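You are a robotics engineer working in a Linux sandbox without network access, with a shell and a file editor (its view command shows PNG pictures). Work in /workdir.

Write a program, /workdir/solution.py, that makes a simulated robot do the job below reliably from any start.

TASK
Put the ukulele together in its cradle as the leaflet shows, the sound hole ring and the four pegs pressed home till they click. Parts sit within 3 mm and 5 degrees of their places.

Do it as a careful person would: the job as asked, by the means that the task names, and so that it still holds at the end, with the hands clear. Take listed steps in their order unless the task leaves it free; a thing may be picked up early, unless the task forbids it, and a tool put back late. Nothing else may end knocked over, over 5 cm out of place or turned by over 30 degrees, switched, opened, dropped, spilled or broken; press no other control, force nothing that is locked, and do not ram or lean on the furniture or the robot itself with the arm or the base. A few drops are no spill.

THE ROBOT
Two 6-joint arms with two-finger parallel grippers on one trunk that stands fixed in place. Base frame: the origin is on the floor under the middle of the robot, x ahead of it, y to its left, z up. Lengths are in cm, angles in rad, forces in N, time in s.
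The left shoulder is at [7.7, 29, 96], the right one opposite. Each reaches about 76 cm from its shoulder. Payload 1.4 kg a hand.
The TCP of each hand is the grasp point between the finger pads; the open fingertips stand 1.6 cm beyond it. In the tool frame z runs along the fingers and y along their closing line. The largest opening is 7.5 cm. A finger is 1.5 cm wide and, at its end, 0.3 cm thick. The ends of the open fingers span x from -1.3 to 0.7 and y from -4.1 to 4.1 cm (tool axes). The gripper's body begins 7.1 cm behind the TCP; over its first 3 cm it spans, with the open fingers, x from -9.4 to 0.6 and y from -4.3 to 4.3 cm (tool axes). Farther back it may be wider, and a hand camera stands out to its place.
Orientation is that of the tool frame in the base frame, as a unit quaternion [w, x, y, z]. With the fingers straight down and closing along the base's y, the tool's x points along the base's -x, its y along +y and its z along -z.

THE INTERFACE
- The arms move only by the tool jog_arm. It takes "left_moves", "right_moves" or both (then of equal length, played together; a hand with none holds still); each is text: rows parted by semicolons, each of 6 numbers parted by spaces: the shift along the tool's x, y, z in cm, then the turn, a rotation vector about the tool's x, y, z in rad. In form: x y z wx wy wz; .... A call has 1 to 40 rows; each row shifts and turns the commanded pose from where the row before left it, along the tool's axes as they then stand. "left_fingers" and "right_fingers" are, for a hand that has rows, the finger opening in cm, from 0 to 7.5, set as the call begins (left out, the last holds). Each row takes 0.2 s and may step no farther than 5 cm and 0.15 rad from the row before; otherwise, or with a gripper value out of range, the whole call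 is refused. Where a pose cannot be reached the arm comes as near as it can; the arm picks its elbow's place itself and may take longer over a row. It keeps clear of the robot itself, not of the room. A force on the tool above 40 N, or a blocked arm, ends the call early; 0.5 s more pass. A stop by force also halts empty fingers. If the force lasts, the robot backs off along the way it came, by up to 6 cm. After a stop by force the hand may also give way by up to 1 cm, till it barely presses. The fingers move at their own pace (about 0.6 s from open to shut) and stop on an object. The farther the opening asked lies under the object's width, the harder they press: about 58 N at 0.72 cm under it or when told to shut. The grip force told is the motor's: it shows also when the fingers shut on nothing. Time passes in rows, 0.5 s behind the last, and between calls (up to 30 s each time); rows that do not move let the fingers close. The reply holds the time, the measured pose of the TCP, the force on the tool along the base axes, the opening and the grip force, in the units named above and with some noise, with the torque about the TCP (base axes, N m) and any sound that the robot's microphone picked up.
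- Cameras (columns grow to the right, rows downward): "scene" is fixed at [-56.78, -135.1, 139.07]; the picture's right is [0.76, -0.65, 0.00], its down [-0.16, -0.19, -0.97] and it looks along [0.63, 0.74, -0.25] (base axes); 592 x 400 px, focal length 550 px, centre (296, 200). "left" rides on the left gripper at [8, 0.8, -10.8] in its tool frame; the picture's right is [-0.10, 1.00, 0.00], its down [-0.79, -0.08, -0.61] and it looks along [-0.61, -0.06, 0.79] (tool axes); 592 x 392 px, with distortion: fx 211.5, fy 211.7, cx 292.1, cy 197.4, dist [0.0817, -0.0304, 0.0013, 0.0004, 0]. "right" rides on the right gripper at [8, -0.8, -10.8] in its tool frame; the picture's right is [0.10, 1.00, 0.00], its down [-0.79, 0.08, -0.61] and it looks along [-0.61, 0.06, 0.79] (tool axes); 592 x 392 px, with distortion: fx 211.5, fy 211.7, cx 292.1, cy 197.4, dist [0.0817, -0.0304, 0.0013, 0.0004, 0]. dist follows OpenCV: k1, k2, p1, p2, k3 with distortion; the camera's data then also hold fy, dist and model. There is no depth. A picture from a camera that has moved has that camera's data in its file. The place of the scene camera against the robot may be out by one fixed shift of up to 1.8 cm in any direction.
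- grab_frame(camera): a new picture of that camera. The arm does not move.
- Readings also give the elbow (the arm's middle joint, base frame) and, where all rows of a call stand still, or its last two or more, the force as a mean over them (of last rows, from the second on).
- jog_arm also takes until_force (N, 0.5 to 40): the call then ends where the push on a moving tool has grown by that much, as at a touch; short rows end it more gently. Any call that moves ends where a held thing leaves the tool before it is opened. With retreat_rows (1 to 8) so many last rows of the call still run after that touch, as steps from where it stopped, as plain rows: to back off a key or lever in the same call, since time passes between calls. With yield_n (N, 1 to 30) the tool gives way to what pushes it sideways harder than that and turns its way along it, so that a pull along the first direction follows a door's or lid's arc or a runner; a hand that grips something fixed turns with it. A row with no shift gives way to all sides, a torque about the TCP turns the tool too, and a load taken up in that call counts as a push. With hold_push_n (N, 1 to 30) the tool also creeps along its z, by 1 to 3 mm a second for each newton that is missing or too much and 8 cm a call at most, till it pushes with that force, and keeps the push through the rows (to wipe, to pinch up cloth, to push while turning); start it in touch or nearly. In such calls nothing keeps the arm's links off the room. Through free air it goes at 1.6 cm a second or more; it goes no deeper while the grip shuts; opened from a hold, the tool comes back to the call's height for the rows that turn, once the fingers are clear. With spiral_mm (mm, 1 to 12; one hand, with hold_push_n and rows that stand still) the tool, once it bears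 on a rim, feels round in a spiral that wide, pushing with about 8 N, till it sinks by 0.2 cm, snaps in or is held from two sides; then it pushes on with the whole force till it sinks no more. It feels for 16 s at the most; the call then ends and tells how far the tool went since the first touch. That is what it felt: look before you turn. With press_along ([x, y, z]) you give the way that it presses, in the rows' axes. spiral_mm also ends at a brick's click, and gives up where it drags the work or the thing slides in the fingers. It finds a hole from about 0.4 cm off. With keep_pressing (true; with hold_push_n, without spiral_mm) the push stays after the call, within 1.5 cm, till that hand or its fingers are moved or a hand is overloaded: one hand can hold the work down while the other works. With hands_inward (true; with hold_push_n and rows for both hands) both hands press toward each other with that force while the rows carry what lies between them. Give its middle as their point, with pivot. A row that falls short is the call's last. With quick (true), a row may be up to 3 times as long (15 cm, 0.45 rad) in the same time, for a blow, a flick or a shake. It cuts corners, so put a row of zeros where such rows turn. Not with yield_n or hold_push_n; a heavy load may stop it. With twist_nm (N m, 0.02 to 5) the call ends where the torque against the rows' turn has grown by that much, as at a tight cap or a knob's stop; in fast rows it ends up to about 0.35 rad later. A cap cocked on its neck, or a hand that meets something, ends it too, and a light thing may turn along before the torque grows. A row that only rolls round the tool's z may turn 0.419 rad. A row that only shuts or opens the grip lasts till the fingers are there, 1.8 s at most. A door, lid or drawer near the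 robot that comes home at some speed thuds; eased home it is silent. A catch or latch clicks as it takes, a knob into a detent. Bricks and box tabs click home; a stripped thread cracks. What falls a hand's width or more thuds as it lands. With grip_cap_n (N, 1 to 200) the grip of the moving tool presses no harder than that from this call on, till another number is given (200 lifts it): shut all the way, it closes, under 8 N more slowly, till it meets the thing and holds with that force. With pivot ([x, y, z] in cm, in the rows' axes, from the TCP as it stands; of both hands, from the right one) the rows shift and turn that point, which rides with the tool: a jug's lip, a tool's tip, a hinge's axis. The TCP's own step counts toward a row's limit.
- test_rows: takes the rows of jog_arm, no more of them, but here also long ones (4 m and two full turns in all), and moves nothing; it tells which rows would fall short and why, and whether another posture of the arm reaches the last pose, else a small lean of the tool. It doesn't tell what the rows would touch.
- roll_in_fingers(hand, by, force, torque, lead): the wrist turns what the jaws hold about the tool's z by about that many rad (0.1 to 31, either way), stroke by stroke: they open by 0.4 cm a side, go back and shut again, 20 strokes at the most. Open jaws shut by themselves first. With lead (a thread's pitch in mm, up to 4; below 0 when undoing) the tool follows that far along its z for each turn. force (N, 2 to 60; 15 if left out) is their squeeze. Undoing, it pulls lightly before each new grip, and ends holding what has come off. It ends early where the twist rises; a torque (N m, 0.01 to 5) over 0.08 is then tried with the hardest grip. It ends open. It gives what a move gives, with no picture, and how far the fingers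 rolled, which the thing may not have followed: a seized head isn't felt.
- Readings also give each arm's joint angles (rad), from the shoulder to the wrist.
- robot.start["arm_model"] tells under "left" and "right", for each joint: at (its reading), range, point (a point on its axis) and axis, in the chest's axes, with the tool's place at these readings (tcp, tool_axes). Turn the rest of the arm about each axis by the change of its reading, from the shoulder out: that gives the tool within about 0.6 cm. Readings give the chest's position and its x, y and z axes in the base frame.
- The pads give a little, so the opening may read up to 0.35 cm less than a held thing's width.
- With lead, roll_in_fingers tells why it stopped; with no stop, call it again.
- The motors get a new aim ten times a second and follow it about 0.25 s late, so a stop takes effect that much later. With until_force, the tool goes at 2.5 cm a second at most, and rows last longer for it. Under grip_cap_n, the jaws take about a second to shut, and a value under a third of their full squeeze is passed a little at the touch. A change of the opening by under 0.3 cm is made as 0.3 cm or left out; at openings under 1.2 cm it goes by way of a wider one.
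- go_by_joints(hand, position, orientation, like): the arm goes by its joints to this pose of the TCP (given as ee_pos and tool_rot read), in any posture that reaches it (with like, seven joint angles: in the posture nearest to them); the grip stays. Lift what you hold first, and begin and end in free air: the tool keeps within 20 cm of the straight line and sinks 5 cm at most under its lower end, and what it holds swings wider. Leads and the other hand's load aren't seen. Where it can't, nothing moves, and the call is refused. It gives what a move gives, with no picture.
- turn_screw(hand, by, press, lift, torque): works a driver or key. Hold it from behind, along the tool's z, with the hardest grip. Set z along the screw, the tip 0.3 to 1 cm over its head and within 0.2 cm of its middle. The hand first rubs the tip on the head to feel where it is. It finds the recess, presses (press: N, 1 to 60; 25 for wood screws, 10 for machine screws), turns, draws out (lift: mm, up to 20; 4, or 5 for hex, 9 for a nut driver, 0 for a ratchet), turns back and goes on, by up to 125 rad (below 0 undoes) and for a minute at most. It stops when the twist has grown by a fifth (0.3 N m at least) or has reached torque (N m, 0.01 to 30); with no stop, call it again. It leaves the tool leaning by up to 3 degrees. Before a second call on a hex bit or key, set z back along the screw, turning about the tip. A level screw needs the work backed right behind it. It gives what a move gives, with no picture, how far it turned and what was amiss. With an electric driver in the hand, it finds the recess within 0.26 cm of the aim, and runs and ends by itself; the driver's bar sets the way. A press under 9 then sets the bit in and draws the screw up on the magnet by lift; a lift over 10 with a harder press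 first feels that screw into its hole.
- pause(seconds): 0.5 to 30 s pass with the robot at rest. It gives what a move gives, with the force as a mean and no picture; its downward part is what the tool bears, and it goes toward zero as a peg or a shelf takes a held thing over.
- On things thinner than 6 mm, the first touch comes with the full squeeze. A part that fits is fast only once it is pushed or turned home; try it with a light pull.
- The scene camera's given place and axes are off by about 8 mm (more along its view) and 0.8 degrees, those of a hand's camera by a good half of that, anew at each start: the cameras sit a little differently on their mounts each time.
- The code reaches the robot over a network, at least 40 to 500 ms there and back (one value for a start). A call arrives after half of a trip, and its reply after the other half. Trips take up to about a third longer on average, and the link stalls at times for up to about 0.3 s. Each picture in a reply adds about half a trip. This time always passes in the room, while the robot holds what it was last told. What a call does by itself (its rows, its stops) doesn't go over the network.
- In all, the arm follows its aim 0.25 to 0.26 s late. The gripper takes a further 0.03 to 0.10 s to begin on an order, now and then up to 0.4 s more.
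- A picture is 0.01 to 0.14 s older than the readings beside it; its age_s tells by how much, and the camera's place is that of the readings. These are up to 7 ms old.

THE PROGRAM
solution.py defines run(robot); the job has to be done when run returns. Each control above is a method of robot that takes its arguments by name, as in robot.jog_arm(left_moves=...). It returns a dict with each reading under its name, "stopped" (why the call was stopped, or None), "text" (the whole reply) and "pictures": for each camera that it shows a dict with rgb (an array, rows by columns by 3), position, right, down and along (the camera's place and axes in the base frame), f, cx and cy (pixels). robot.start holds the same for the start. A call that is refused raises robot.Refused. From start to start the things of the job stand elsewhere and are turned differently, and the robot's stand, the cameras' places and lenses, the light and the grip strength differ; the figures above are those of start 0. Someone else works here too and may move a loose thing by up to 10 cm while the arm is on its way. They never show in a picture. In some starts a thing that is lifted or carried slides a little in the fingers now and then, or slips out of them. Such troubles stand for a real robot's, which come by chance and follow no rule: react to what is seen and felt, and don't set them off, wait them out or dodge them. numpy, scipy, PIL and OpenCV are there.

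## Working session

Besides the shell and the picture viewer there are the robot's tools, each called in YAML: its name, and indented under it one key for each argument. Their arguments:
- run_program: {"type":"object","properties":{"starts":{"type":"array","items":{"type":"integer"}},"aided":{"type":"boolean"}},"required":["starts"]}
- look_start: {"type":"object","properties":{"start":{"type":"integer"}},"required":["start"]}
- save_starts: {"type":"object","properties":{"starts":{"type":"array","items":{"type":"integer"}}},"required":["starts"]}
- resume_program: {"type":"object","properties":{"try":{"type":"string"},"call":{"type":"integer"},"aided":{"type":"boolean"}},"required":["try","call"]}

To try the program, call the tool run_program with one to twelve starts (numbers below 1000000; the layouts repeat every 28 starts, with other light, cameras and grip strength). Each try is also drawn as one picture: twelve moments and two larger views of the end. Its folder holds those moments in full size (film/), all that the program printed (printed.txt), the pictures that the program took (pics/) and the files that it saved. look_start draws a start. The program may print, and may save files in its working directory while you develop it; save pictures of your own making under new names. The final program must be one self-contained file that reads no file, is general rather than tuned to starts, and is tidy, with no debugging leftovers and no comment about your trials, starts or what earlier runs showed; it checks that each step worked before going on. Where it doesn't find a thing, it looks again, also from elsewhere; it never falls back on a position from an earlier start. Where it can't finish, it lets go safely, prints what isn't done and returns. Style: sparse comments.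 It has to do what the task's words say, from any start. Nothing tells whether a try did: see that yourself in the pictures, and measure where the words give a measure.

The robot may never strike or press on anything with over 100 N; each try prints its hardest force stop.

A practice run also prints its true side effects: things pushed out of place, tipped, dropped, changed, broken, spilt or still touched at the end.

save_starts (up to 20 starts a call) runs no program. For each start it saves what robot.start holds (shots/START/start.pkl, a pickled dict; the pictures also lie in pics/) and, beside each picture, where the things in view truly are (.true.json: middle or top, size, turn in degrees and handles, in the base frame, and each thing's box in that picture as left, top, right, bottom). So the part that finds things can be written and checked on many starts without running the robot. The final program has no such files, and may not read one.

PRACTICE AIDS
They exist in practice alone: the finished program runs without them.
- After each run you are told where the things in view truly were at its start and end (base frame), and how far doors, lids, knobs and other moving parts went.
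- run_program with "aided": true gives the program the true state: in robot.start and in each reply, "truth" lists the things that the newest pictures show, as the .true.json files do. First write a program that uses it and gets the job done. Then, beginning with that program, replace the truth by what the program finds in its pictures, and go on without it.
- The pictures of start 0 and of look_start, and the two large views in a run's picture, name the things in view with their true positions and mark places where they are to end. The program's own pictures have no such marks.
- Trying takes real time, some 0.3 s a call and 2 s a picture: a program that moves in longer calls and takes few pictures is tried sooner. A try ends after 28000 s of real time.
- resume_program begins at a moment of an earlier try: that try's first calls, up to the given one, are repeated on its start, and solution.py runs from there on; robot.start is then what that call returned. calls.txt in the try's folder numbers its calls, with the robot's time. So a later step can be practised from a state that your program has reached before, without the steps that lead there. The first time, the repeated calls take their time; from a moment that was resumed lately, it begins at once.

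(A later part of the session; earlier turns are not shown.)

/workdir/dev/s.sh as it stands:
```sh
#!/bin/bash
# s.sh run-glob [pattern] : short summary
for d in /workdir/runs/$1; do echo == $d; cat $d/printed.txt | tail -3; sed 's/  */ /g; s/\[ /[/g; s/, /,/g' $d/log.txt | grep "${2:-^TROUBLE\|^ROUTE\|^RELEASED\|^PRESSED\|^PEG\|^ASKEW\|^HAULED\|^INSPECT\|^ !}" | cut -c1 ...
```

run_program:
  starts: [11,5,3,18]
  aided: true

```text
start 11: the program ran to its end; ended at 2307 s after 1748 calls; force stops 0; side effects: none; picture: runs/039_start11/film.png
truly, at the start (base frame, cm): ukulele neck middle [41.9, 1.9, 75.7], turned 76.0 degrees; ukulele fretboard middle [45.0, 30.0, 76.0], turned -90.0 degrees; ebony string nut middle [59.5, 38.5, 76.2], turned -90.0 degrees; ukulele bridge middle [56.9, -11.9, 75.4], turned -45.0 degrees; bridge saddle middle [61.9, 35.8, 75.4], turned 61.0 degrees; sound hole ring middle [52.0, 38.5, 75.4], turned -90.0 degrees; friction peg middle [56.3, -29.9, 76.5], turned 0.0 degrees; friction peg middle [60.5, -29.9, 76.5], turned 0.0 degrees; friction peg middle [64.7, -29.9, 76.5], turned 0.0 degrees; friction peg middle [68.9, -29.9, 76.5], turned 0.0 degrees
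truly, at the end (base frame, cm): ukulele neck middle [47.9, -8.7, 78.7], turned -95.0 degrees; ukulele fretboard middle [42.6, -12.9, 76.0], turned 90.0 degrees; ebony string nut middle [47.5, -12.6, 80.8], turned -95.0 degrees; ukulele bridge middle [41.2, -11.8, 75.4], turned -49.0 degrees; sound hole ring middle [50.1, 13.9, 80.3], turned 110.0 degrees; friction peg middle [38.6, -30.1, 76.5], turned -10.0 degrees; friction peg middle [42.9, -30.5, 76.5], turned -10.0 degrees; friction peg middle [47.1, -31.0, 76.5], turned -10.0 degrees; friction peg middle [51.2, -31.4, 76.5], turned -10.0 degrees; ukulele body middle [50.4, 17.3, 78.0], turned -96.0 degrees; ukulele work board middle [42.6, 4.0, 76.9], turned -96.0 degrees

start 5: the program ran to its end; ended at 2724 s after 1731 calls; force stops 0; side effects: none; picture: runs/039_start5/film.png
truly, at the start (base frame, cm): ukulele neck middle [41.5, -9.2, 77.2], turned -90.0 degrees; ukulele fretboard middle [40.0, 35.0, 76.0], turned -90.0 degrees; ebony string nut middle [54.5, 43.5, 76.2], turned -90.0 degrees; ukulele bridge middle [42.2, 13.6, 75.4], turned -176.0 degrees; bridge saddle middle [67.0, 40.4, 75.4], turned 57.0 degrees; sound hole ring middle [58.0, 48.6, 75.4], turned 84.0 degrees; friction peg middle [51.3, -25.0, 76.5], turned 0.0 degrees; friction peg middle [55.5, -25.0, 76.5], turned 0.0 degrees; friction peg middle [59.7, -25.0, 76.5], turned 0.0 degrees; friction peg middle [63.9, -25.0, 76.5], turned 0.0 degrees; green patch plug middle [60.5, -43.6, 74.7], turned -90.0 degrees; yellow patch plug middle [60.5, -39.4, 74.7], turned -90.0 degrees; green patch plug middle [60.5, -47.8, 74.7], turned -90.0 degrees; yellow patch plug middle [60.5, -35.2, 74.7], turned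 -90.0 degrees; blue patch plug middle [60.5, 53.2, 74.7], turned -90.0 degrees
truly, at the end (base frame, cm): ukulele neck middle [49.5, -4.7, 78.7], turned -96.0 degrees; ukulele fretboard middle [50.5, 2.1, 81.1], turned -98.0 degrees; ebony string nut middle [47.5, -9.4, 80.8], turned -69.0 degrees; ukulele bridge middle [52.8, 26.5, 81.0], turned -96.0 degrees; sound hole ring middle [52.0, 17.9, 80.3], turned 26.0 degrees; friction peg middle [47.1, -11.3, 79.6], turned -96.0 degrees; friction peg middle [46.6, -15.5, 79.6], turned -96.0 degrees; friction peg middle [53.6, -13.9, 75.4], turned 96.0 degrees; friction peg middle [54.2, -14.2, 76.2], turned 55.0 degrees; ukulele body middle [52.3, 21.4, 78.0], turned -96.0 degrees; ukulele kit leaflet middle [83.5, 2.3, 87.3], turned -91.0 degrees; ukulele work board middle [44.6, 8.1, 76.9], turned -95.0 degrees; blue pedal lead middle [71.4, 55.3, 74.3]; red patch plug middle [60.5, 61.6, 74.7], turned -90.0 degrees; red pedal lead middle [71.4, 63.7, 74.3]

start 3: the program ran to its end; ended at 2043 s after 1560 calls; force stops 0; side effects: none; picture: runs/039_start3/film.png
truly, at the start (base frame, cm): ukulele neck middle [41.5, -24.2, 77.2], turned -90.0 degrees; ukulele fretboard middle [40.0, 20.0, 76.0], turned -90.0 degrees; ebony string nut middle [54.5, 28.5, 76.2], turned -90.0 degrees; ukulele bridge middle [48.0, -24.5, 75.4], turned -168.0 degrees; sound hole ring middle [54.6, 35.3, 75.1], turned -153.0 degrees; friction peg middle [51.3, -40.0, 76.5], turned 0.0 degrees; friction peg middle [55.5, -40.0, 76.5], turned 0.0 degrees; friction peg middle [59.7, -40.0, 76.5], turned 0.0 degrees; friction peg middle [63.9, -40.0, 76.5], turned 0.0 degrees; ukulele body middle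 [58.0, 8.0, 78.0], turned -90.0 degrees; ukulele work board middle [51.5, -6.0, 76.9], turned -90.0 degrees
truly, at the end (base frame, cm): ukulele neck middle [49.2, -19.3, 78.7], turned -94.0 degrees; ukulele fretboard middle [49.7, -12.4, 80.8], turned -94.0 degrees; ebony string nut middle [48.9, -23.1, 80.8], turned -94.0 degrees; ukulele bridge middle [51.6, 12.0, 81.0], turned -95.0 degrees; bridge saddle middle [51.5, 11.4, 81.4], turned 85.0 degrees; sound hole ring middle [50.9, 3.3, 80.3], turned -174.0 degrees; friction peg middle [47.0, -26.0, 79.6], turned -94.0 degrees; friction peg middle [46.7, -30.1, 79.6], turned -94.0 degrees; friction peg middle [50.1, -28.3, 79.6], turned 86.0 degrees; friction peg middle [49.8, -32.5, 79.6], turned 86.0 degrees
Gave up: there is no free way for the right hand
The ukulele is put together.

start 18: the program ran to its end; ended at 1813 s after 1229 calls; force stops 0; side effects: none; picture: runs/039_start18/film.png
truly, at the start (base frame, cm): ukulele neck middle [46.5, -24.2, 77.2], turned -90.0 degrees; ukulele fretboard middle [45.0, 20.0, 76.0], turned -90.0 degrees; ebony string nut middle [59.5, 28.5, 76.2], turned -90.0 degrees; ukulele bridge middle [39.6, 12.2, 75.0], turned -178.0 degrees; sound hole ring middle [52.0, 34.5, 75.3], turned -165.0 degrees; friction peg middle [56.3, -40.0, 76.5], turned 0.0 degrees; friction peg middle [60.5, -40.0, 76.5], turned 0.0 degrees; friction peg middle [64.7, -40.0, 76.5], turned 0.0 degrees; friction peg middle [68.9, -40.0, 76.5], turned 0.0 degrees
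truly, at the end (base frame, cm): ukulele neck middle [47.1, -18.9, 78.7], turned -97.0 degrees; ukulele fretboard middle [47.8, -12.0, 80.8], turned -97.0 degrees; ebony string nut middle [46.6, -22.7, 80.8], turned -97.0 degrees; ukulele bridge middle [50.8, 12.2, 81.0], turned -97.0 degrees; bridge saddle middle [75.8, 23.4, 74.5], turned 56.0 degrees; sound hole ring middle [49.7, 3.6, 80.3], turned -158.0 degrees; friction peg middle [37.4, -40.0, 76.3], turned -29.0 degrees; friction peg middle [41.5, -40.5, 76.3], turned -29.0 degrees; friction peg middle [45.7, -41.0, 76.3], turned -28.0 degrees; friction peg middle [50.1, -41.6, 76.5], turned -11.0 degrees; blue patch plug middle [65.5, 38.2, 74.7], turned -90.0 degrees; blue patch plug middle [65.5, 42.4, 74.7], turned -90.0 degrees; red patch plug middle [65.5, 46.6, 74.7], turned -90.0 degrees; red patch plug middle [65.5, 50.8, 74.7], turned -90.0 degrees; blue pedal lead middle [76.4, 40.3, 74.3]; red pedal lead middle [76.4, 48.7, 74.3]
```

```bash
cd /workdir/dev; ./s.sh '039_start3' '^TROUBLE\|^ROUTE\|^RELEASED\|^PEG\|^ASKEW\|^HAULED\|^ !\|^SQUEEZE\|^CHECKPOINT\|^FOUND' 200
```

```text
== /workdir/runs/039_start3
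Gave up: there is no free way for the right hand
The ukulele is put together.
FOUND neck True [-16.43 -32.15 2.28]
FOUND fretboard True [-17.99 11.88 1.05]
FOUND ring True [-3.50 27.23 0.33]
FOUND bridge True [-9.98 -32.50 0.45]
FOUND peg True [-2.47 -47.92 1.59]
FOUND peg True [1.73 -47.93 1.60]
FOUND peg True [5.95 -47.95 1.60]
FOUND peg True [-6.67 -47.97 1.60]
FOUND nut True [-3.54 20.42 1.29]
FOUND saddle True [10.68 17.43 -0.24]
CHECKPOINT 1 done 0 call 13 pics 5 t 87
HAULED [6.98 1.65] 4.94 [-52.73 -10.41 -74.67] T[50.9,6.7,78.0] y-95.0 t0 T[31.7,-23.9,77.2] y-95.0 t0
HAULED [6.98 1.65] 4.94 [-47.00 -10.06 -75.35] T[50.9,6.7,78.0] y-95.0 t0 T[31.7,-23.9,77.2] y-95.0 t0
CHECKPOINT 2 done 0 call 75 pics 9 t 185
CHECKPOINT 3 done 0 call 78 pics 10 t 198
ROUTE neck 0.86 left lean/tilt [-45.00 0.00] [0.00 -1.35 0.28] [-16.43 -32.15 2.28] True
RELEASED neck False T[48.8,-19.6,78.7] y-94.0 t0 T[48.8,-19.6,78.7] y-94.0 t0
CHECKPOINT 4 done 1 call 241 pics 29 t 406
ROUTE fretboard 1.03 right lean/tilt [-22.50 0.00] [0.00 -7.80 1.76] [-17.99 11.88 1.05] True
RELEASED fretboard False T[49.3,-12.7,80.8] y-95.0 t0 T[48.7,-19.6,78.7] y-95.0 t0
CHECKPOINT 5 done 2 call 303 pics 36 t 482
ROUTE nut 2.61 left lean/tilt [0.00 0.00] [-0.04 0.00 2.33] [-3.47 20.51 1.28] [-15.00 -4.00 0.00]
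ROUTE nut 0.00 right lean/tilt [0.00 0.00] [-0.04 0.00 2.33] [-14.92 -3.89 0.55] True
RELEASED nut False T[48.5,-23.0,80.8] y-95.0 t0 T[48.8,-19.1,78.7] y-95.0 t0
CHECKPOINT 6 done 3 call 470 pics 50 t 709
ROUTE ring 0.07 left lean/tilt [-15.00 0.00] [0.33 -0.19 1.32] [-1.52 28.11 -0.24] True
RELEASED ring False T[50.7,3.5,80.4] y-177.0 t0 T[48.8,-19.1,78.7] y-95.0 t0
 ! heard: snap
RELEASED ring True T[50.7,3.5,80.3] y-174.0 t0 T[48.8,-19.1,78.7] y-95.0 t0
CHECKPOINT 7 done 4 call 560 pics 58 t 813
ROUTE bridge 2.02 left lean/tilt [-45.00 0.00] [-0.66 0.00 1.66] [-10.04 -32.52 0.48] True
RELEASED bridge False T[51.4,12.1,81.0] y-94.0 t0 T[48.8,-19.1,78.7] y-95.0 t0
CHECKPOINT 8 done 5 call 620 pics 65 t 887
ROUTE saddle 13.78 left lean/tilt [0.00 90.00] [0.66 1.35 0.55] [16.92 20.28 -0.79] [-10.72 19.52 0.15]
ROUTE saddle 4.78 left lean/tilt [37.50 0.00] [0.00 1.26 1.71] [-10.40 20.08 0.15] [-11.00 20.00 0.00]
ROUTE saddle 0.07 left lean/tilt [-15.00 0.00] [-0.25 0.00 2.28] [-10.74 19.87 0.55] True
RELEASED saddle False T[51.4,11.7,81.4] y85.0 t0 T[48.8,-19.1,78.7] y-95.0 t0
CHECKPOINT 9 done 6 call 755 pics 82 t 1060
ROUTE peg 0.19 right lean/tilt [0.00 0.00] [-6.43 0.00 1.20] [-6.46 -48.79 1.52] True
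RELEASED peg False T[45.2,-25.8,79.6] y-93.0 t90 T[49.2,-19.2,78.7] y-93.0 t0
SQUEEZE 0.60 right (1,np.float64(0.0),-0.3) 6.07
 ! heard: snap
PEG True T[46.9,-25.9,79.5] y-94.0 t90 T[49.1,-19.2,78.6] y-94.0 t1
RELEASED peg True T[46.9,-25.9,79.6] y-94.0 t90 T[49.1,-19.2,78.7] y-94.0 t0
CHECKPOINT 10 done 7 call 871 pics 93 t 1218
ROUTE peg 0.00 right lean/tilt [0.00 0.00] [-6.43 0.00 1.20] [-2.48 -47.94 1.67] True
RELEASED peg False T[47.2,-26.1,79.6] y-93.0 t90 T[49.2,-19.3,78.7] y-93.0 t0
SQUEEZE 0.30 right (1,np.float64(0.0),0) 6.10
 ! heard: snap
PEG True T[47.2,-26.1,79.5] y-94.0 t91 T[49.3,-19.4,78.6] y-94.0 t1
RELEASED peg True T[47.2,-26.1,79.5] y-94.0 t91 T[49.3,-19.4,78.7] y-94.0 t1
CHECKPOINT 11 done 8 call 991 pics 104 t 1393
ROUTE peg 0.07 right lean/tilt [-15.00 0.00] [-5.99 0.00 1.30] [1.65 -47.93 1.68] True
RELEASED peg False T[45.8,-26.0,79.6] y-96.0 t90 T[48.1,-19.3,78.7] y-96.0 t0
SQUEEZE 0.30 right (-1,np.float64(0.0),0) 5.83
 ! heard: snap
PEG True T[46.0,-26.0,79.3] y-95.0 t89 T[48.3,-19.4,78.7] y-95.0 t2
RELEASED peg True T[46.0,-26.0,79.4] y-96.0 t90 T[48.3,-19.4,78.7] y-95.0 t2
CHECKPOINT 12 done 9 call 1130 pics 115 t 1615
ROUTE peg 0.02 right lean/tilt [-7.50 0.00] [-6.09 0.00 1.27] [5.68 -47.94 1.68] True
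RELEASED peg False T[45.7,-26.0,79.6] y-96.0 t90 T[48.1,-19.4,78.7] y-96.0 t0
ROUTE peg 0.97 right lean/tilt [-45.00 0.00] [-5.64 0.00 1.18] [3.47 -39.49 4.85] True
RELEASED peg False T[45.7,-26.0,79.6] y-97.0 t90 T[48.1,-19.4,78.7] y-97.0 t0
SQUEEZE 0.60 right (1,np.float64(0.0),-0.3) 6.28
PEG False T[45.7,-26.0,79.4] y-96.0 t90 T[48.1,-19.4,78.7] y-96.0 t2
RELEASED peg False T[45.7,-26.0,79.6] y-96.0 t90 T[48.1,-19.4,78.7] y-96.0 t0
TROUBLE fill the peg is not where it was
ROUTE peg 1.52 right lean/tilt [-7.50 0.00] [-6.09 0.00 1.27] [4.85 -39.38 1.89] True
TROUBLE fill the peg lies otherwise than planned
ROUTE peg 1.92 right lean/tilt [-7.50 0.00] [-6.09 0.00 1.27] [4.41 -39.59 3.49] True
TROUBLE fill a pose is out of reach of the right arm
ROUTE peg 2.32 right lean/tilt [-45.00 0.00] [-5.64 0.00 1.18] [4.21 -39.55 3.98] True
RELEASED peg False T[45.7,-25.9,79.6] y-97.0 t90 T[48.1,-19.3,78.7] y-97.0 t0
SQUEEZE 0.60 right (-1,np.float64(0.0),0.3) 6.03
 ! heard: snap
PEG True T[46.0,-26.0,79.5] y-96.0 t89 T[48.3,-19.3,78.6] y-96.0 t1
RELEASED peg True T[46.0,-26.0,79.6] y-96.0 t90 T[48.3,-19.3,78.7] y-96.0 t0
CHECKPOINT 13 done 10 call 1388 pics 141 t 1948
ASKEW [0.10 0.16 -0.01 0.03 0.01 -0.20] [-0.07 0.02 0.00 0.00 0.01 -0.60] T[48.3,-19.3,78.7] y-96.0 t0 T[48.3,-19.3,78.7] y-96.0 t0
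CHECKPOINT 14 done 10 call 1390 pics 142 t 1952
CHECKPOINT 15 done 9 call 1409 pics 150 t 1994
RELEASED nut False T[48.1,-23.2,80.8] y-95.0 t0 T[48.4,-19.3,78.7] y-95.0 t0
CHECKPOINT 16 done 10 call 1430 pics 153 t 2024
ASKEW [0.07 0.19 -0.03 0.20 0.26 0.28] [-0.05 -0.05 0.00 0.01 0.02 -0.55] T[48.4,-19.3,78.7] y-95.0 t0 T[48.4,-19.3,78.7] y-95.0 t0
CHECKPOINT 17 done 10 call 1432 pics 154 t 2029
CHECKPOINT 18 done 10 call 1449 pics 162 t 2060
 ! stopped in row 2 (right hand): the arm was blocked; the commanded pose is now the measured one
TROUBLE finish the right arm was stopped: stopped in row 2 (right hand): the arm was blocked; the commanded pose is now the measured one
TROUBLE finish there is no free way for the right hand
TROUBLE finish there is no free way for the right hand
TROUBLE finish there is no free way for the right hand
CHECKPOINT 19 done 10 call 1560 pics 167 t 2217
```

```bash
cd /workdir/dev; ./s.sh '039_start5' '^TROUBLE\|^ROUTE\|^RELEASED\|^PEG\|^ASKEW\|^HAULED\|^ !\|^SQUEEZE\|^CHECKPOINT' 200
```

```text
== /workdir/runs/039_start5
CHECKPOINT 1 done 0 call 46 pics 19 t 169
HAULED [5.62 1.86] 4.86 [-52.30 -25.80 -74.80] T[52.3,21.5,78.0] y-95.0 t0 T[33.2,-9.2,77.2] y-95.0 t0
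HAULED [5.62 1.86] 4.86 [-46.45 -25.38 -75.84] T[52.3,21.5,78.0] y-95.0 t0 T[33.2,-9.2,77.2] y-95.0 t0
CHECKPOINT 2 done 0 call 106 pics 23 t 281
CHECKPOINT 3 done 0 call 106 pics 23 t 281
ROUTE neck 0.07 left lean/tilt [-15.00 0.00] [0.00 -1.57 0.40] [-16.46 -32.23 2.31] True
RELEASED neck False T[49.9,-4.6,78.7] y-95.0 t0 T[49.9,-4.6,78.7] y-95.0 t0
CHECKPOINT 4 done 1 call 168 pics 30 t 357
ROUTE fretboard 0.57 left lean/tilt [22.50 0.00] [0.00 -7.38 1.76] [-17.98 11.96 1.09] True
RELEASED fretboard False T[50.5,2.2,80.8] y-95.0 t0 T[49.9,-4.6,78.7] y-95.0 t0
CHECKPOINT 5 done 2 call 250 pics 37 t 459
ROUTE nut 0.30 left lean/tilt [-30.00 0.00] [-0.34 0.00 2.43] [-3.50 20.53 1.30] True
RELEASED nut False T[49.7,-8.2,81.0] y-95.0 t23 T[50.0,-4.3,78.7] y-95.0 t0
CHECKPOINT 6 done 3 call 369 pics 48 t 644
ROUTE ring 0.01 left lean/tilt [0.00 0.00] [-0.19 -0.05 1.22] [-0.07 25.55 0.54] True
RELEASED ring False T[52.0,18.3,80.4] y27.0 t0 T[50.0,-4.4,78.7] y-95.0 t0
 ! heard: snap
RELEASED ring True T[52.0,18.3,80.3] y27.0 t0 T[50.1,-4.4,78.7] y-95.0 t0
CHECKPOINT 7 done 4 call 444 pics 55 t 744
ROUTE bridge 0.02 left lean/tilt [-7.50 0.00] [-0.21 0.00 1.75] [-15.80 -9.43 0.49] True
RELEASED bridge False T[52.8,26.9,81.0] y-95.0 t0 T[50.1,-4.4,78.7] y-95.0 t0
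CHECKPOINT 8 done 5 call 502 pics 62 t 829
ROUTE saddle 0.30 left lean/tilt [-30.00 0.00] [0.41 0.00 2.28] [8.96 17.37 0.54] True
TROUBLE fill the saddle is not where it was
TROUBLE fill the saddle is not where it was
ROUTE saddle 1.56 left lean/tilt [-52.50 0.00] [-0.77 0.00 2.07] [-9.21 1.67 0.56] True
RELEASED saddle False T[52.8,26.5,81.4] y85.0 t0 T[50.1,-4.4,78.7] y-95.0 t0
CHECKPOINT 9 done 6 call 594 pics 75 t 965
ROUTE peg 0.07 right lean/tilt [-15.00 0.00] [-6.61 0.00 1.30] [-6.65 -47.91 1.62] True
RELEASED peg False T[46.7,-11.0,79.5] y-93.0 t90 T[50.7,-4.4,78.7] y-93.0 t0
SQUEEZE 0.60 right (-1,np.float64(0.0),0.3) 6.12
 ! heard: snap
PEG True T[48.3,-11.0,79.4] y-94.0 t91 T[50.4,-4.3,78.6] y-94.0 t1
RELEASED peg True T[48.3,-11.0,79.5] y-94.0 t90 T[50.4,-4.3,78.6] y-94.0 t0
CHECKPOINT 10 done 7 call 691 pics 85 t 1117
ROUTE peg 0.00 right lean/tilt [0.00 0.00] [-6.43 0.00 1.20] [-2.42 -47.96 1.66] True
RELEASED peg False T[48.7,-11.2,79.5] y-93.0 t90 T[50.7,-4.5,78.7] y-93.0 t0
ROUTE peg 0.46 right lean/tilt [-37.50 0.00] [-6.87 0.00 1.26] [-4.06 -37.22 4.57] True
RELEASED peg False T[48.7,-11.2,79.6] y-93.0 t90 T[50.7,-4.5,78.7] y-93.0 t0
SQUEEZE 0.30 right (-1,np.float64(0.0),0) 6.51
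 ! heard: snap
PEG True T[48.5,-11.2,79.3] y-94.0 t91 T[50.6,-4.5,78.6] y-94.0 t2
RELEASED peg True T[48.5,-11.3,79.6] y-94.0 t90 T[50.6,-4.6,78.7] y-94.0 t0
CHECKPOINT 11 done 8 call 866 pics 100 t 1388
ROUTE peg 0.42 right lean/tilt [-22.50 0.00] [-5.89 0.00 1.32] [1.66 -47.96 1.65] True
RELEASED peg False T[47.2,-11.2,79.6] y-96.0 t90 T[49.6,-4.6,78.7] y-96.0 t0
ROUTE peg 1.52 right lean/tilt [-22.50 0.00] [-5.89 0.00 1.32] [3.56 -35.31 4.72] True
RELEASED peg False T[47.2,-11.2,79.6] y-96.0 t90 T[49.6,-4.6,78.7] y-96.0 t0
SQUEEZE 0.74 right (1,np.float64(-30.0),0) 6.53
PEG False T[47.0,-15.4,79.9] y-96.0 t90 T[49.7,-4.5,78.8] y-96.0 t1
RELEASED peg False T[47.4,-11.2,79.6] y-96.0 t90 T[49.7,-4.6,78.7] y-96.0 t0
ROUTE peg 2.72 right lean/tilt [-22.50 0.00] [-5.89 0.00 1.32] [3.98 -35.40 4.50] True
RELEASED peg False T[47.3,-11.2,79.6] y-96.0 t90 T[49.6,-4.6,78.7] y-96.0 t0
ROUTE peg 3.92 right lean/tilt [-22.50 0.00] [-5.89 0.00 1.32] [3.65 -35.30 4.81] True
RELEASED peg False T[47.3,-11.2,79.6] y-96.0 t90 T[49.6,-4.5,78.7] y-96.0 t0
SQUEEZE 0.43 right (1,np.float64(-15.0),0) 6.39
PEG False T[47.0,-15.4,80.0] y-96.0 t90 T[49.7,-4.6,78.9] y-96.0 t1
RELEASED peg False T[47.4,-11.2,79.6] y-96.0 t90 T[49.7,-4.6,78.7] y-96.0 t0
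TROUBLE fill the peg is not home
ROUTE peg 4.99 right lean/tilt [-15.00 0.00] [-5.99 0.00 1.30] [3.95 -35.52 4.70] True
RELEASED peg False T[47.2,-11.2,79.6] y-96.0 t90 T[49.6,-4.6,78.7] y-96.0 t0
ROUTE peg 6.17 right lean/tilt [-22.50 0.00] [-5.89 0.00 1.32] [3.72 -35.29 4.65] True
RELEASED peg False T[47.2,-11.2,79.6] y-96.0 t90 T[49.5,-4.6,78.7] y-96.0 t0
ROUTE peg 5.95 right lean/tilt [-15.00 0.00] [-2.79 0.00 1.31] [3.22 -35.24 5.27] [-11.00 -28.65 0.51]
 ! stopped in row 8 (right hand): the held thing left the tool; the commanded pose is now the measured one
TROUBLE fill the right arm was stopped: stopped in row 8 (right hand): the held thing left the tool; the commanded pose is now the measured one
ROUTE peg 0.47 right lean/tilt [-22.50 0.00] [-5.89 0.00 1.32] [5.76 -48.02 1.66] True
TROUBLE fill a pose is out of reach of the right arm
ROUTE peg 1.52 right lean/tilt [-22.50 0.00] [-5.89 0.00 1.32] [-9.75 -28.19 0.60] True
RELEASED peg False T[47.1,-11.3,79.6] y-97.0 t90 T[49.5,-4.7,78.7] y-97.0 t0
ROUTE peg 2.72 right lean/tilt [-22.50 0.00] [-5.89 0.00 1.32] [3.38 -35.41 4.89] True
RELEASED peg False T[47.1,-11.3,79.6] y-96.0 t90 T[49.5,-4.7,78.7] y-96.0 t0
TROUBLE fill the peg is not where it was
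TROUBLE fill the peg was not found
TROUBLE fill the peg was not found
```

```bash
cd /workdir/dev; ./s.sh '039_start11' '^TROUBLE\|^ROUTE\|^RELEASED\|^PEG\|^ASKEW\|^HAULED\|^ !\|^SQUEEZE\|^CHECKPOINT' 200;  ./s.sh '039_start18' '^TROUBLE\|^ROUTE\|^RELEASED\|^PEG\|^ASKEW\|^HAULED\|^ !\|^SQUEEZE\|^CHECKPOINT\|^FOUND' 200
```

```text
== /workdir/runs/039_start11
CHECKPOINT 1 done 0 call 19 pics 7 t 103
ROUTE neck 6.02 right lean/tilt [7.50 0.00] [0.00 -4.19 0.37] [-21.01 -16.11 0.89] [-9.00 -13.96 4.43]
TROUBLE bring_near a pose is out of reach of the right arm
HAULED [12.13 2.65] 6.43 [-52.55 -22.09 -74.74] T[50.7,16.8,78.0] y-96.0 t0 T[36.4,-13.0,76.2] y83.0 t5
HAULED [12.13 2.65] 6.43 [-45.24 -21.33 -74.85] T[50.7,16.8,78.0] y-96.0 t0 T[36.4,-13.0,76.2] y83.0 t5
CHECKPOINT 2 done 0 call 134 pics 16 t 284
CHECKPOINT 3 done 0 call 134 pics 16 t 284
ROUTE neck 5.83 right lean/tilt [-15.00 0.00] [0.00 -1.57 0.40] [-10.84 -31.09 1.29] [-11.00 -12.04 4.43]
ROUTE neck 2.44 left lean/tilt [-7.44 7.00] [-0.05 -1.63 0.10] [-10.95 2.18 1.43] True
TROUBLE fill the neck does not go in
ROUTE neck 0.42 left lean/tilt [-22.50 0.00] [0.00 -2.51 0.42] [-8.87 -28.22 1.28] True
RELEASED neck False T[48.0,-9.4,78.7] y-96.0 t0 T[48.0,-9.4,78.7] y-96.0 t0
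CHECKPOINT 4 done 1 call 413 pics 48 t 560
ROUTE fretboard 1.08 left lean/tilt [22.50 0.00] [0.00 -2.38 1.76] [-17.30 11.90 1.07] True
RELEASED fretboard False T[48.7,-2.7,80.8] y-96.0 t0 T[48.0,-9.5,78.7] y-96.0 t0
CHECKPOINT 5 done 2 call 490 pics 55 t 654
ROUTE nut 0.73 left lean/tilt [-37.50 0.00] [-0.50 0.00 2.39] [-3.44 20.47 1.27] True
TROUBLE fill a pose is out of reach of the left arm
ROUTE nut 0.02 right lean/tilt [-7.50 0.00] [0.15 0.00 2.40] [-11.24 -24.16 0.54] True
RELEASED nut False T[47.8,-12.7,81.0] y84.0 t22 T[48.2,-8.8,78.7] y-96.0 t0
RELEASED nut False T[47.9,-12.7,81.0] y85.0 t27 T[48.2,-8.8,78.7] y-96.0 t0
ROUTE nut 1.62 right lean/tilt [-30.00 0.00] [0.00 -0.50 2.10] [0.38 -29.89 6.11] True
TROUBLE fill the nut does not go in
ROUTE nut 0.82 right lean/tilt [-45.00 0.00] [0.66 0.00 2.31] [-10.36 -24.52 0.42] True
 ! stopped in row 16 (right hand): the held thing left the tool; the commanded pose is now the measured one
TROUBLE fill the right arm was stopped: stopped in row 16 (right hand): the held thing left the tool; the commanded pose is now the measured one
ROUTE nut 0.82 right lean/tilt [-45.00 0.00] [0.66 0.00 2.31] [-10.36 -24.52 0.42] True
TROUBLE fill the nut was missed
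ROUTE nut 12.79 right lean/tilt [-90.00 0.00] [0.00 1.27 0.83] [-9.66 -24.99 0.23] [-10.52 -19.27 0.26]
ROUTE nut 11.66 left lean/tilt [0.00 90.00] [0.09 1.27 0.55] [-10.73 -18.92 0.25] [-12.52 -16.27 0.26]
ROUTE nut 4.80 left lean/tilt [37.50 0.00] [0.00 1.15 1.66] [-13.23 -15.95 0.25] [-19.00 -25.00 0.00]
ROUTE nut 0.05 right lean/tilt [-7.50 0.00] [0.15 0.00 2.40] [-19.03 -25.05 0.55] True
TROUBLE fill the nut does not go in
ROUTE nut 0.82 right lean/tilt [-45.00 0.00] [0.66 0.00 2.31] [-9.03 -25.18 0.55] True
RELEASED nut False T[47.6,-12.5,80.8] y-96.0 t0 T[48.0,-8.6,78.7] y-96.0 t0
RELEASED nut False T[47.5,-12.6,80.7] y-95.0 t0 T[47.9,-8.7,78.7] y-95.0 t0
CHECKPOINT 6 done 3 call 1571 pics 145 t 2197
ROUTE ring 0.01 left lean/tilt [0.00 0.00] [0.17 0.10 1.22] [-10.96 20.66 0.56] True
RELEASED ring False T[50.0,13.9,80.4] y110.0 t0 T[47.9,-8.7,78.7] y-95.0 t0
 ! heard: snap
RELEASED ring True T[50.1,13.9,80.3] y110.0 t0 T[47.9,-8.7,78.7] y-95.0 t0
CHECKPOINT 7 done 4 call 1655 pics 153 t 2270
TROUBLE fill the bridge was not found
== /workdir/runs/039_start18
FOUND neck True [-16.42 -32.15 2.30]
FOUND fretboard True [-17.99 11.91 1.05]
FOUND ring True [-11.07 26.42 0.42]
FOUND bridge True [-23.22 3.87 -0.56]
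FOUND peg True [1.75 -47.92 1.60]
FOUND peg True [-2.46 -47.90 1.60]
FOUND peg True [5.96 -47.94 1.61]
FOUND peg True [-6.70 -48.03 1.60]
FOUND nut True [-3.50 20.48 1.30]
FOUND saddle False [16.56 13.23 -0.75]
CHECKPOINT 1 done 0 call 27 pics 11 t 123
TROUBLE bring_near the bridge cannot be taken
ROUTE bridge 2.63 left lean/tilt [-7.50 0.00] [-0.21 0.00 1.75] [-23.39 4.08 0.22] [-17.01 -3.99 0.00]
HAULED [12.83 3.26] 6.87 [-53.82 -11.91 -74.59] T[49.9,6.2,78.0] y-97.0 t0 T[29.8,-23.7,77.2] y-97.0 t0
HAULED [12.83 3.26] 6.87 [-46.22 -11.68 -74.43] T[49.9,6.2,78.0] y-97.0 t0 T[29.8,-23.7,77.2] y-97.0 t0
CHECKPOINT 2 done 0 call 148 pics 21 t 313
CHECKPOINT 3 done 0 call 151 pics 22 t 321
ROUTE neck 0.86 left lean/tilt [-45.00 0.00] [0.00 -1.35 0.28] [-16.43 -32.18 2.31] True
TROUBLE fill the neck does not go in
ROUTE neck 1.93 left lean/tilt [-45.00 0.00] [0.00 -3.85 0.28] [-12.94 -13.03 1.38] True
TROUBLE fill the neck does not go in
ROUTE neck 2.27 left lean/tilt [-29.75 7.00] [-0.06 -2.43 0.13] [-12.96 -13.36 1.39] True
 ! stopped in row 5 (left hand): the held thing left the tool; the commanded pose is now the measured one
TROUBLE fill the left arm was stopped: stopped in row 5 (left hand): the held thing left the tool; the commanded pose is now the measured one
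ROUTE neck 2.53 left lean/tilt [-37.17 7.00] [-0.05 -5.38 0.10] [-13.07 -12.75 1.31] True
RELEASED neck False T[46.9,-20.0,78.7] y-97.0 t2 T[46.9,-20.0,78.7] y-97.0 t2
CHECKPOINT 4 done 1 call 591 pics 73 t 845
ROUTE fretboard 0.87 right lean/tilt [-30.00 0.00] [0.00 -7.89 1.74] [-17.94 11.98 1.13] True
RELEASED fretboard False T[47.7,-13.0,80.8] y-97.0 t0 T[46.9,-19.9,78.7] y-97.0 t0
CHECKPOINT 5 done 2 call 647 pics 80 t 930
ROUTE nut 2.65 left lean/tilt [-7.50 0.00] [-0.15 0.00 2.40] [-3.52 20.44 1.29] [-15.00 -10.00 0.00]
ROUTE nut 0.00 right lean/tilt [0.00 0.00] [-0.04 0.00 2.33] [-15.06 -9.86 0.55] True
RELEASED nut False T[46.7,-22.7,81.0] y-96.0 t25 T[47.1,-18.9,78.7] y-96.0 t0
ROUTE nut 1.17 right lean/tilt [-7.50 0.00] [0.00 -0.21 2.07] [0.25 -29.91 5.78] True
RELEASED nut False T[46.6,-22.7,80.8] y-96.0 t0 T[47.0,-18.9,78.7] y-96.0 t0
CHECKPOINT 6 done 3 call 1035 pics 106 t 1555
ROUTE ring 0.08 left lean/tilt [-15.00 0.00] [-0.10 -0.36 1.32] [-9.25 27.71 0.09] True
TROUBLE fill the ring lies otherwise than planned
ROUTE ring 0.07 left lean/tilt [-15.00 0.00] [-0.36 -0.10 1.32] [-9.26 28.13 -0.21] True
RELEASED ring False T[49.5,3.7,80.4] y-157.0 t0 T[47.0,-18.9,78.7] y-96.0 t0
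 ! heard: snap
RELEASED ring True T[49.5,3.6,80.3] y-157.0 t0 T[47.1,-18.9,78.7] y-96.0 t0
CHECKPOINT 7 done 4 call 1115 pics 114 t 1665
ROUTE bridge 0.07 left lean/tilt [-15.00 0.00] [-0.31 0.00 1.78] [-17.05 -4.05 0.48] True
RELEASED bridge False T[50.8,12.2,81.0] y-97.0 t0 T[47.1,-18.9,78.7] y-97.0 t0
CHECKPOINT 8 done 5 call 1179 pics 121 t 1742
TROUBLE fill a picture does not match the scene
TROUBLE fill the saddle cannot be taken
TROUBLE fill the saddle cannot be taken
```

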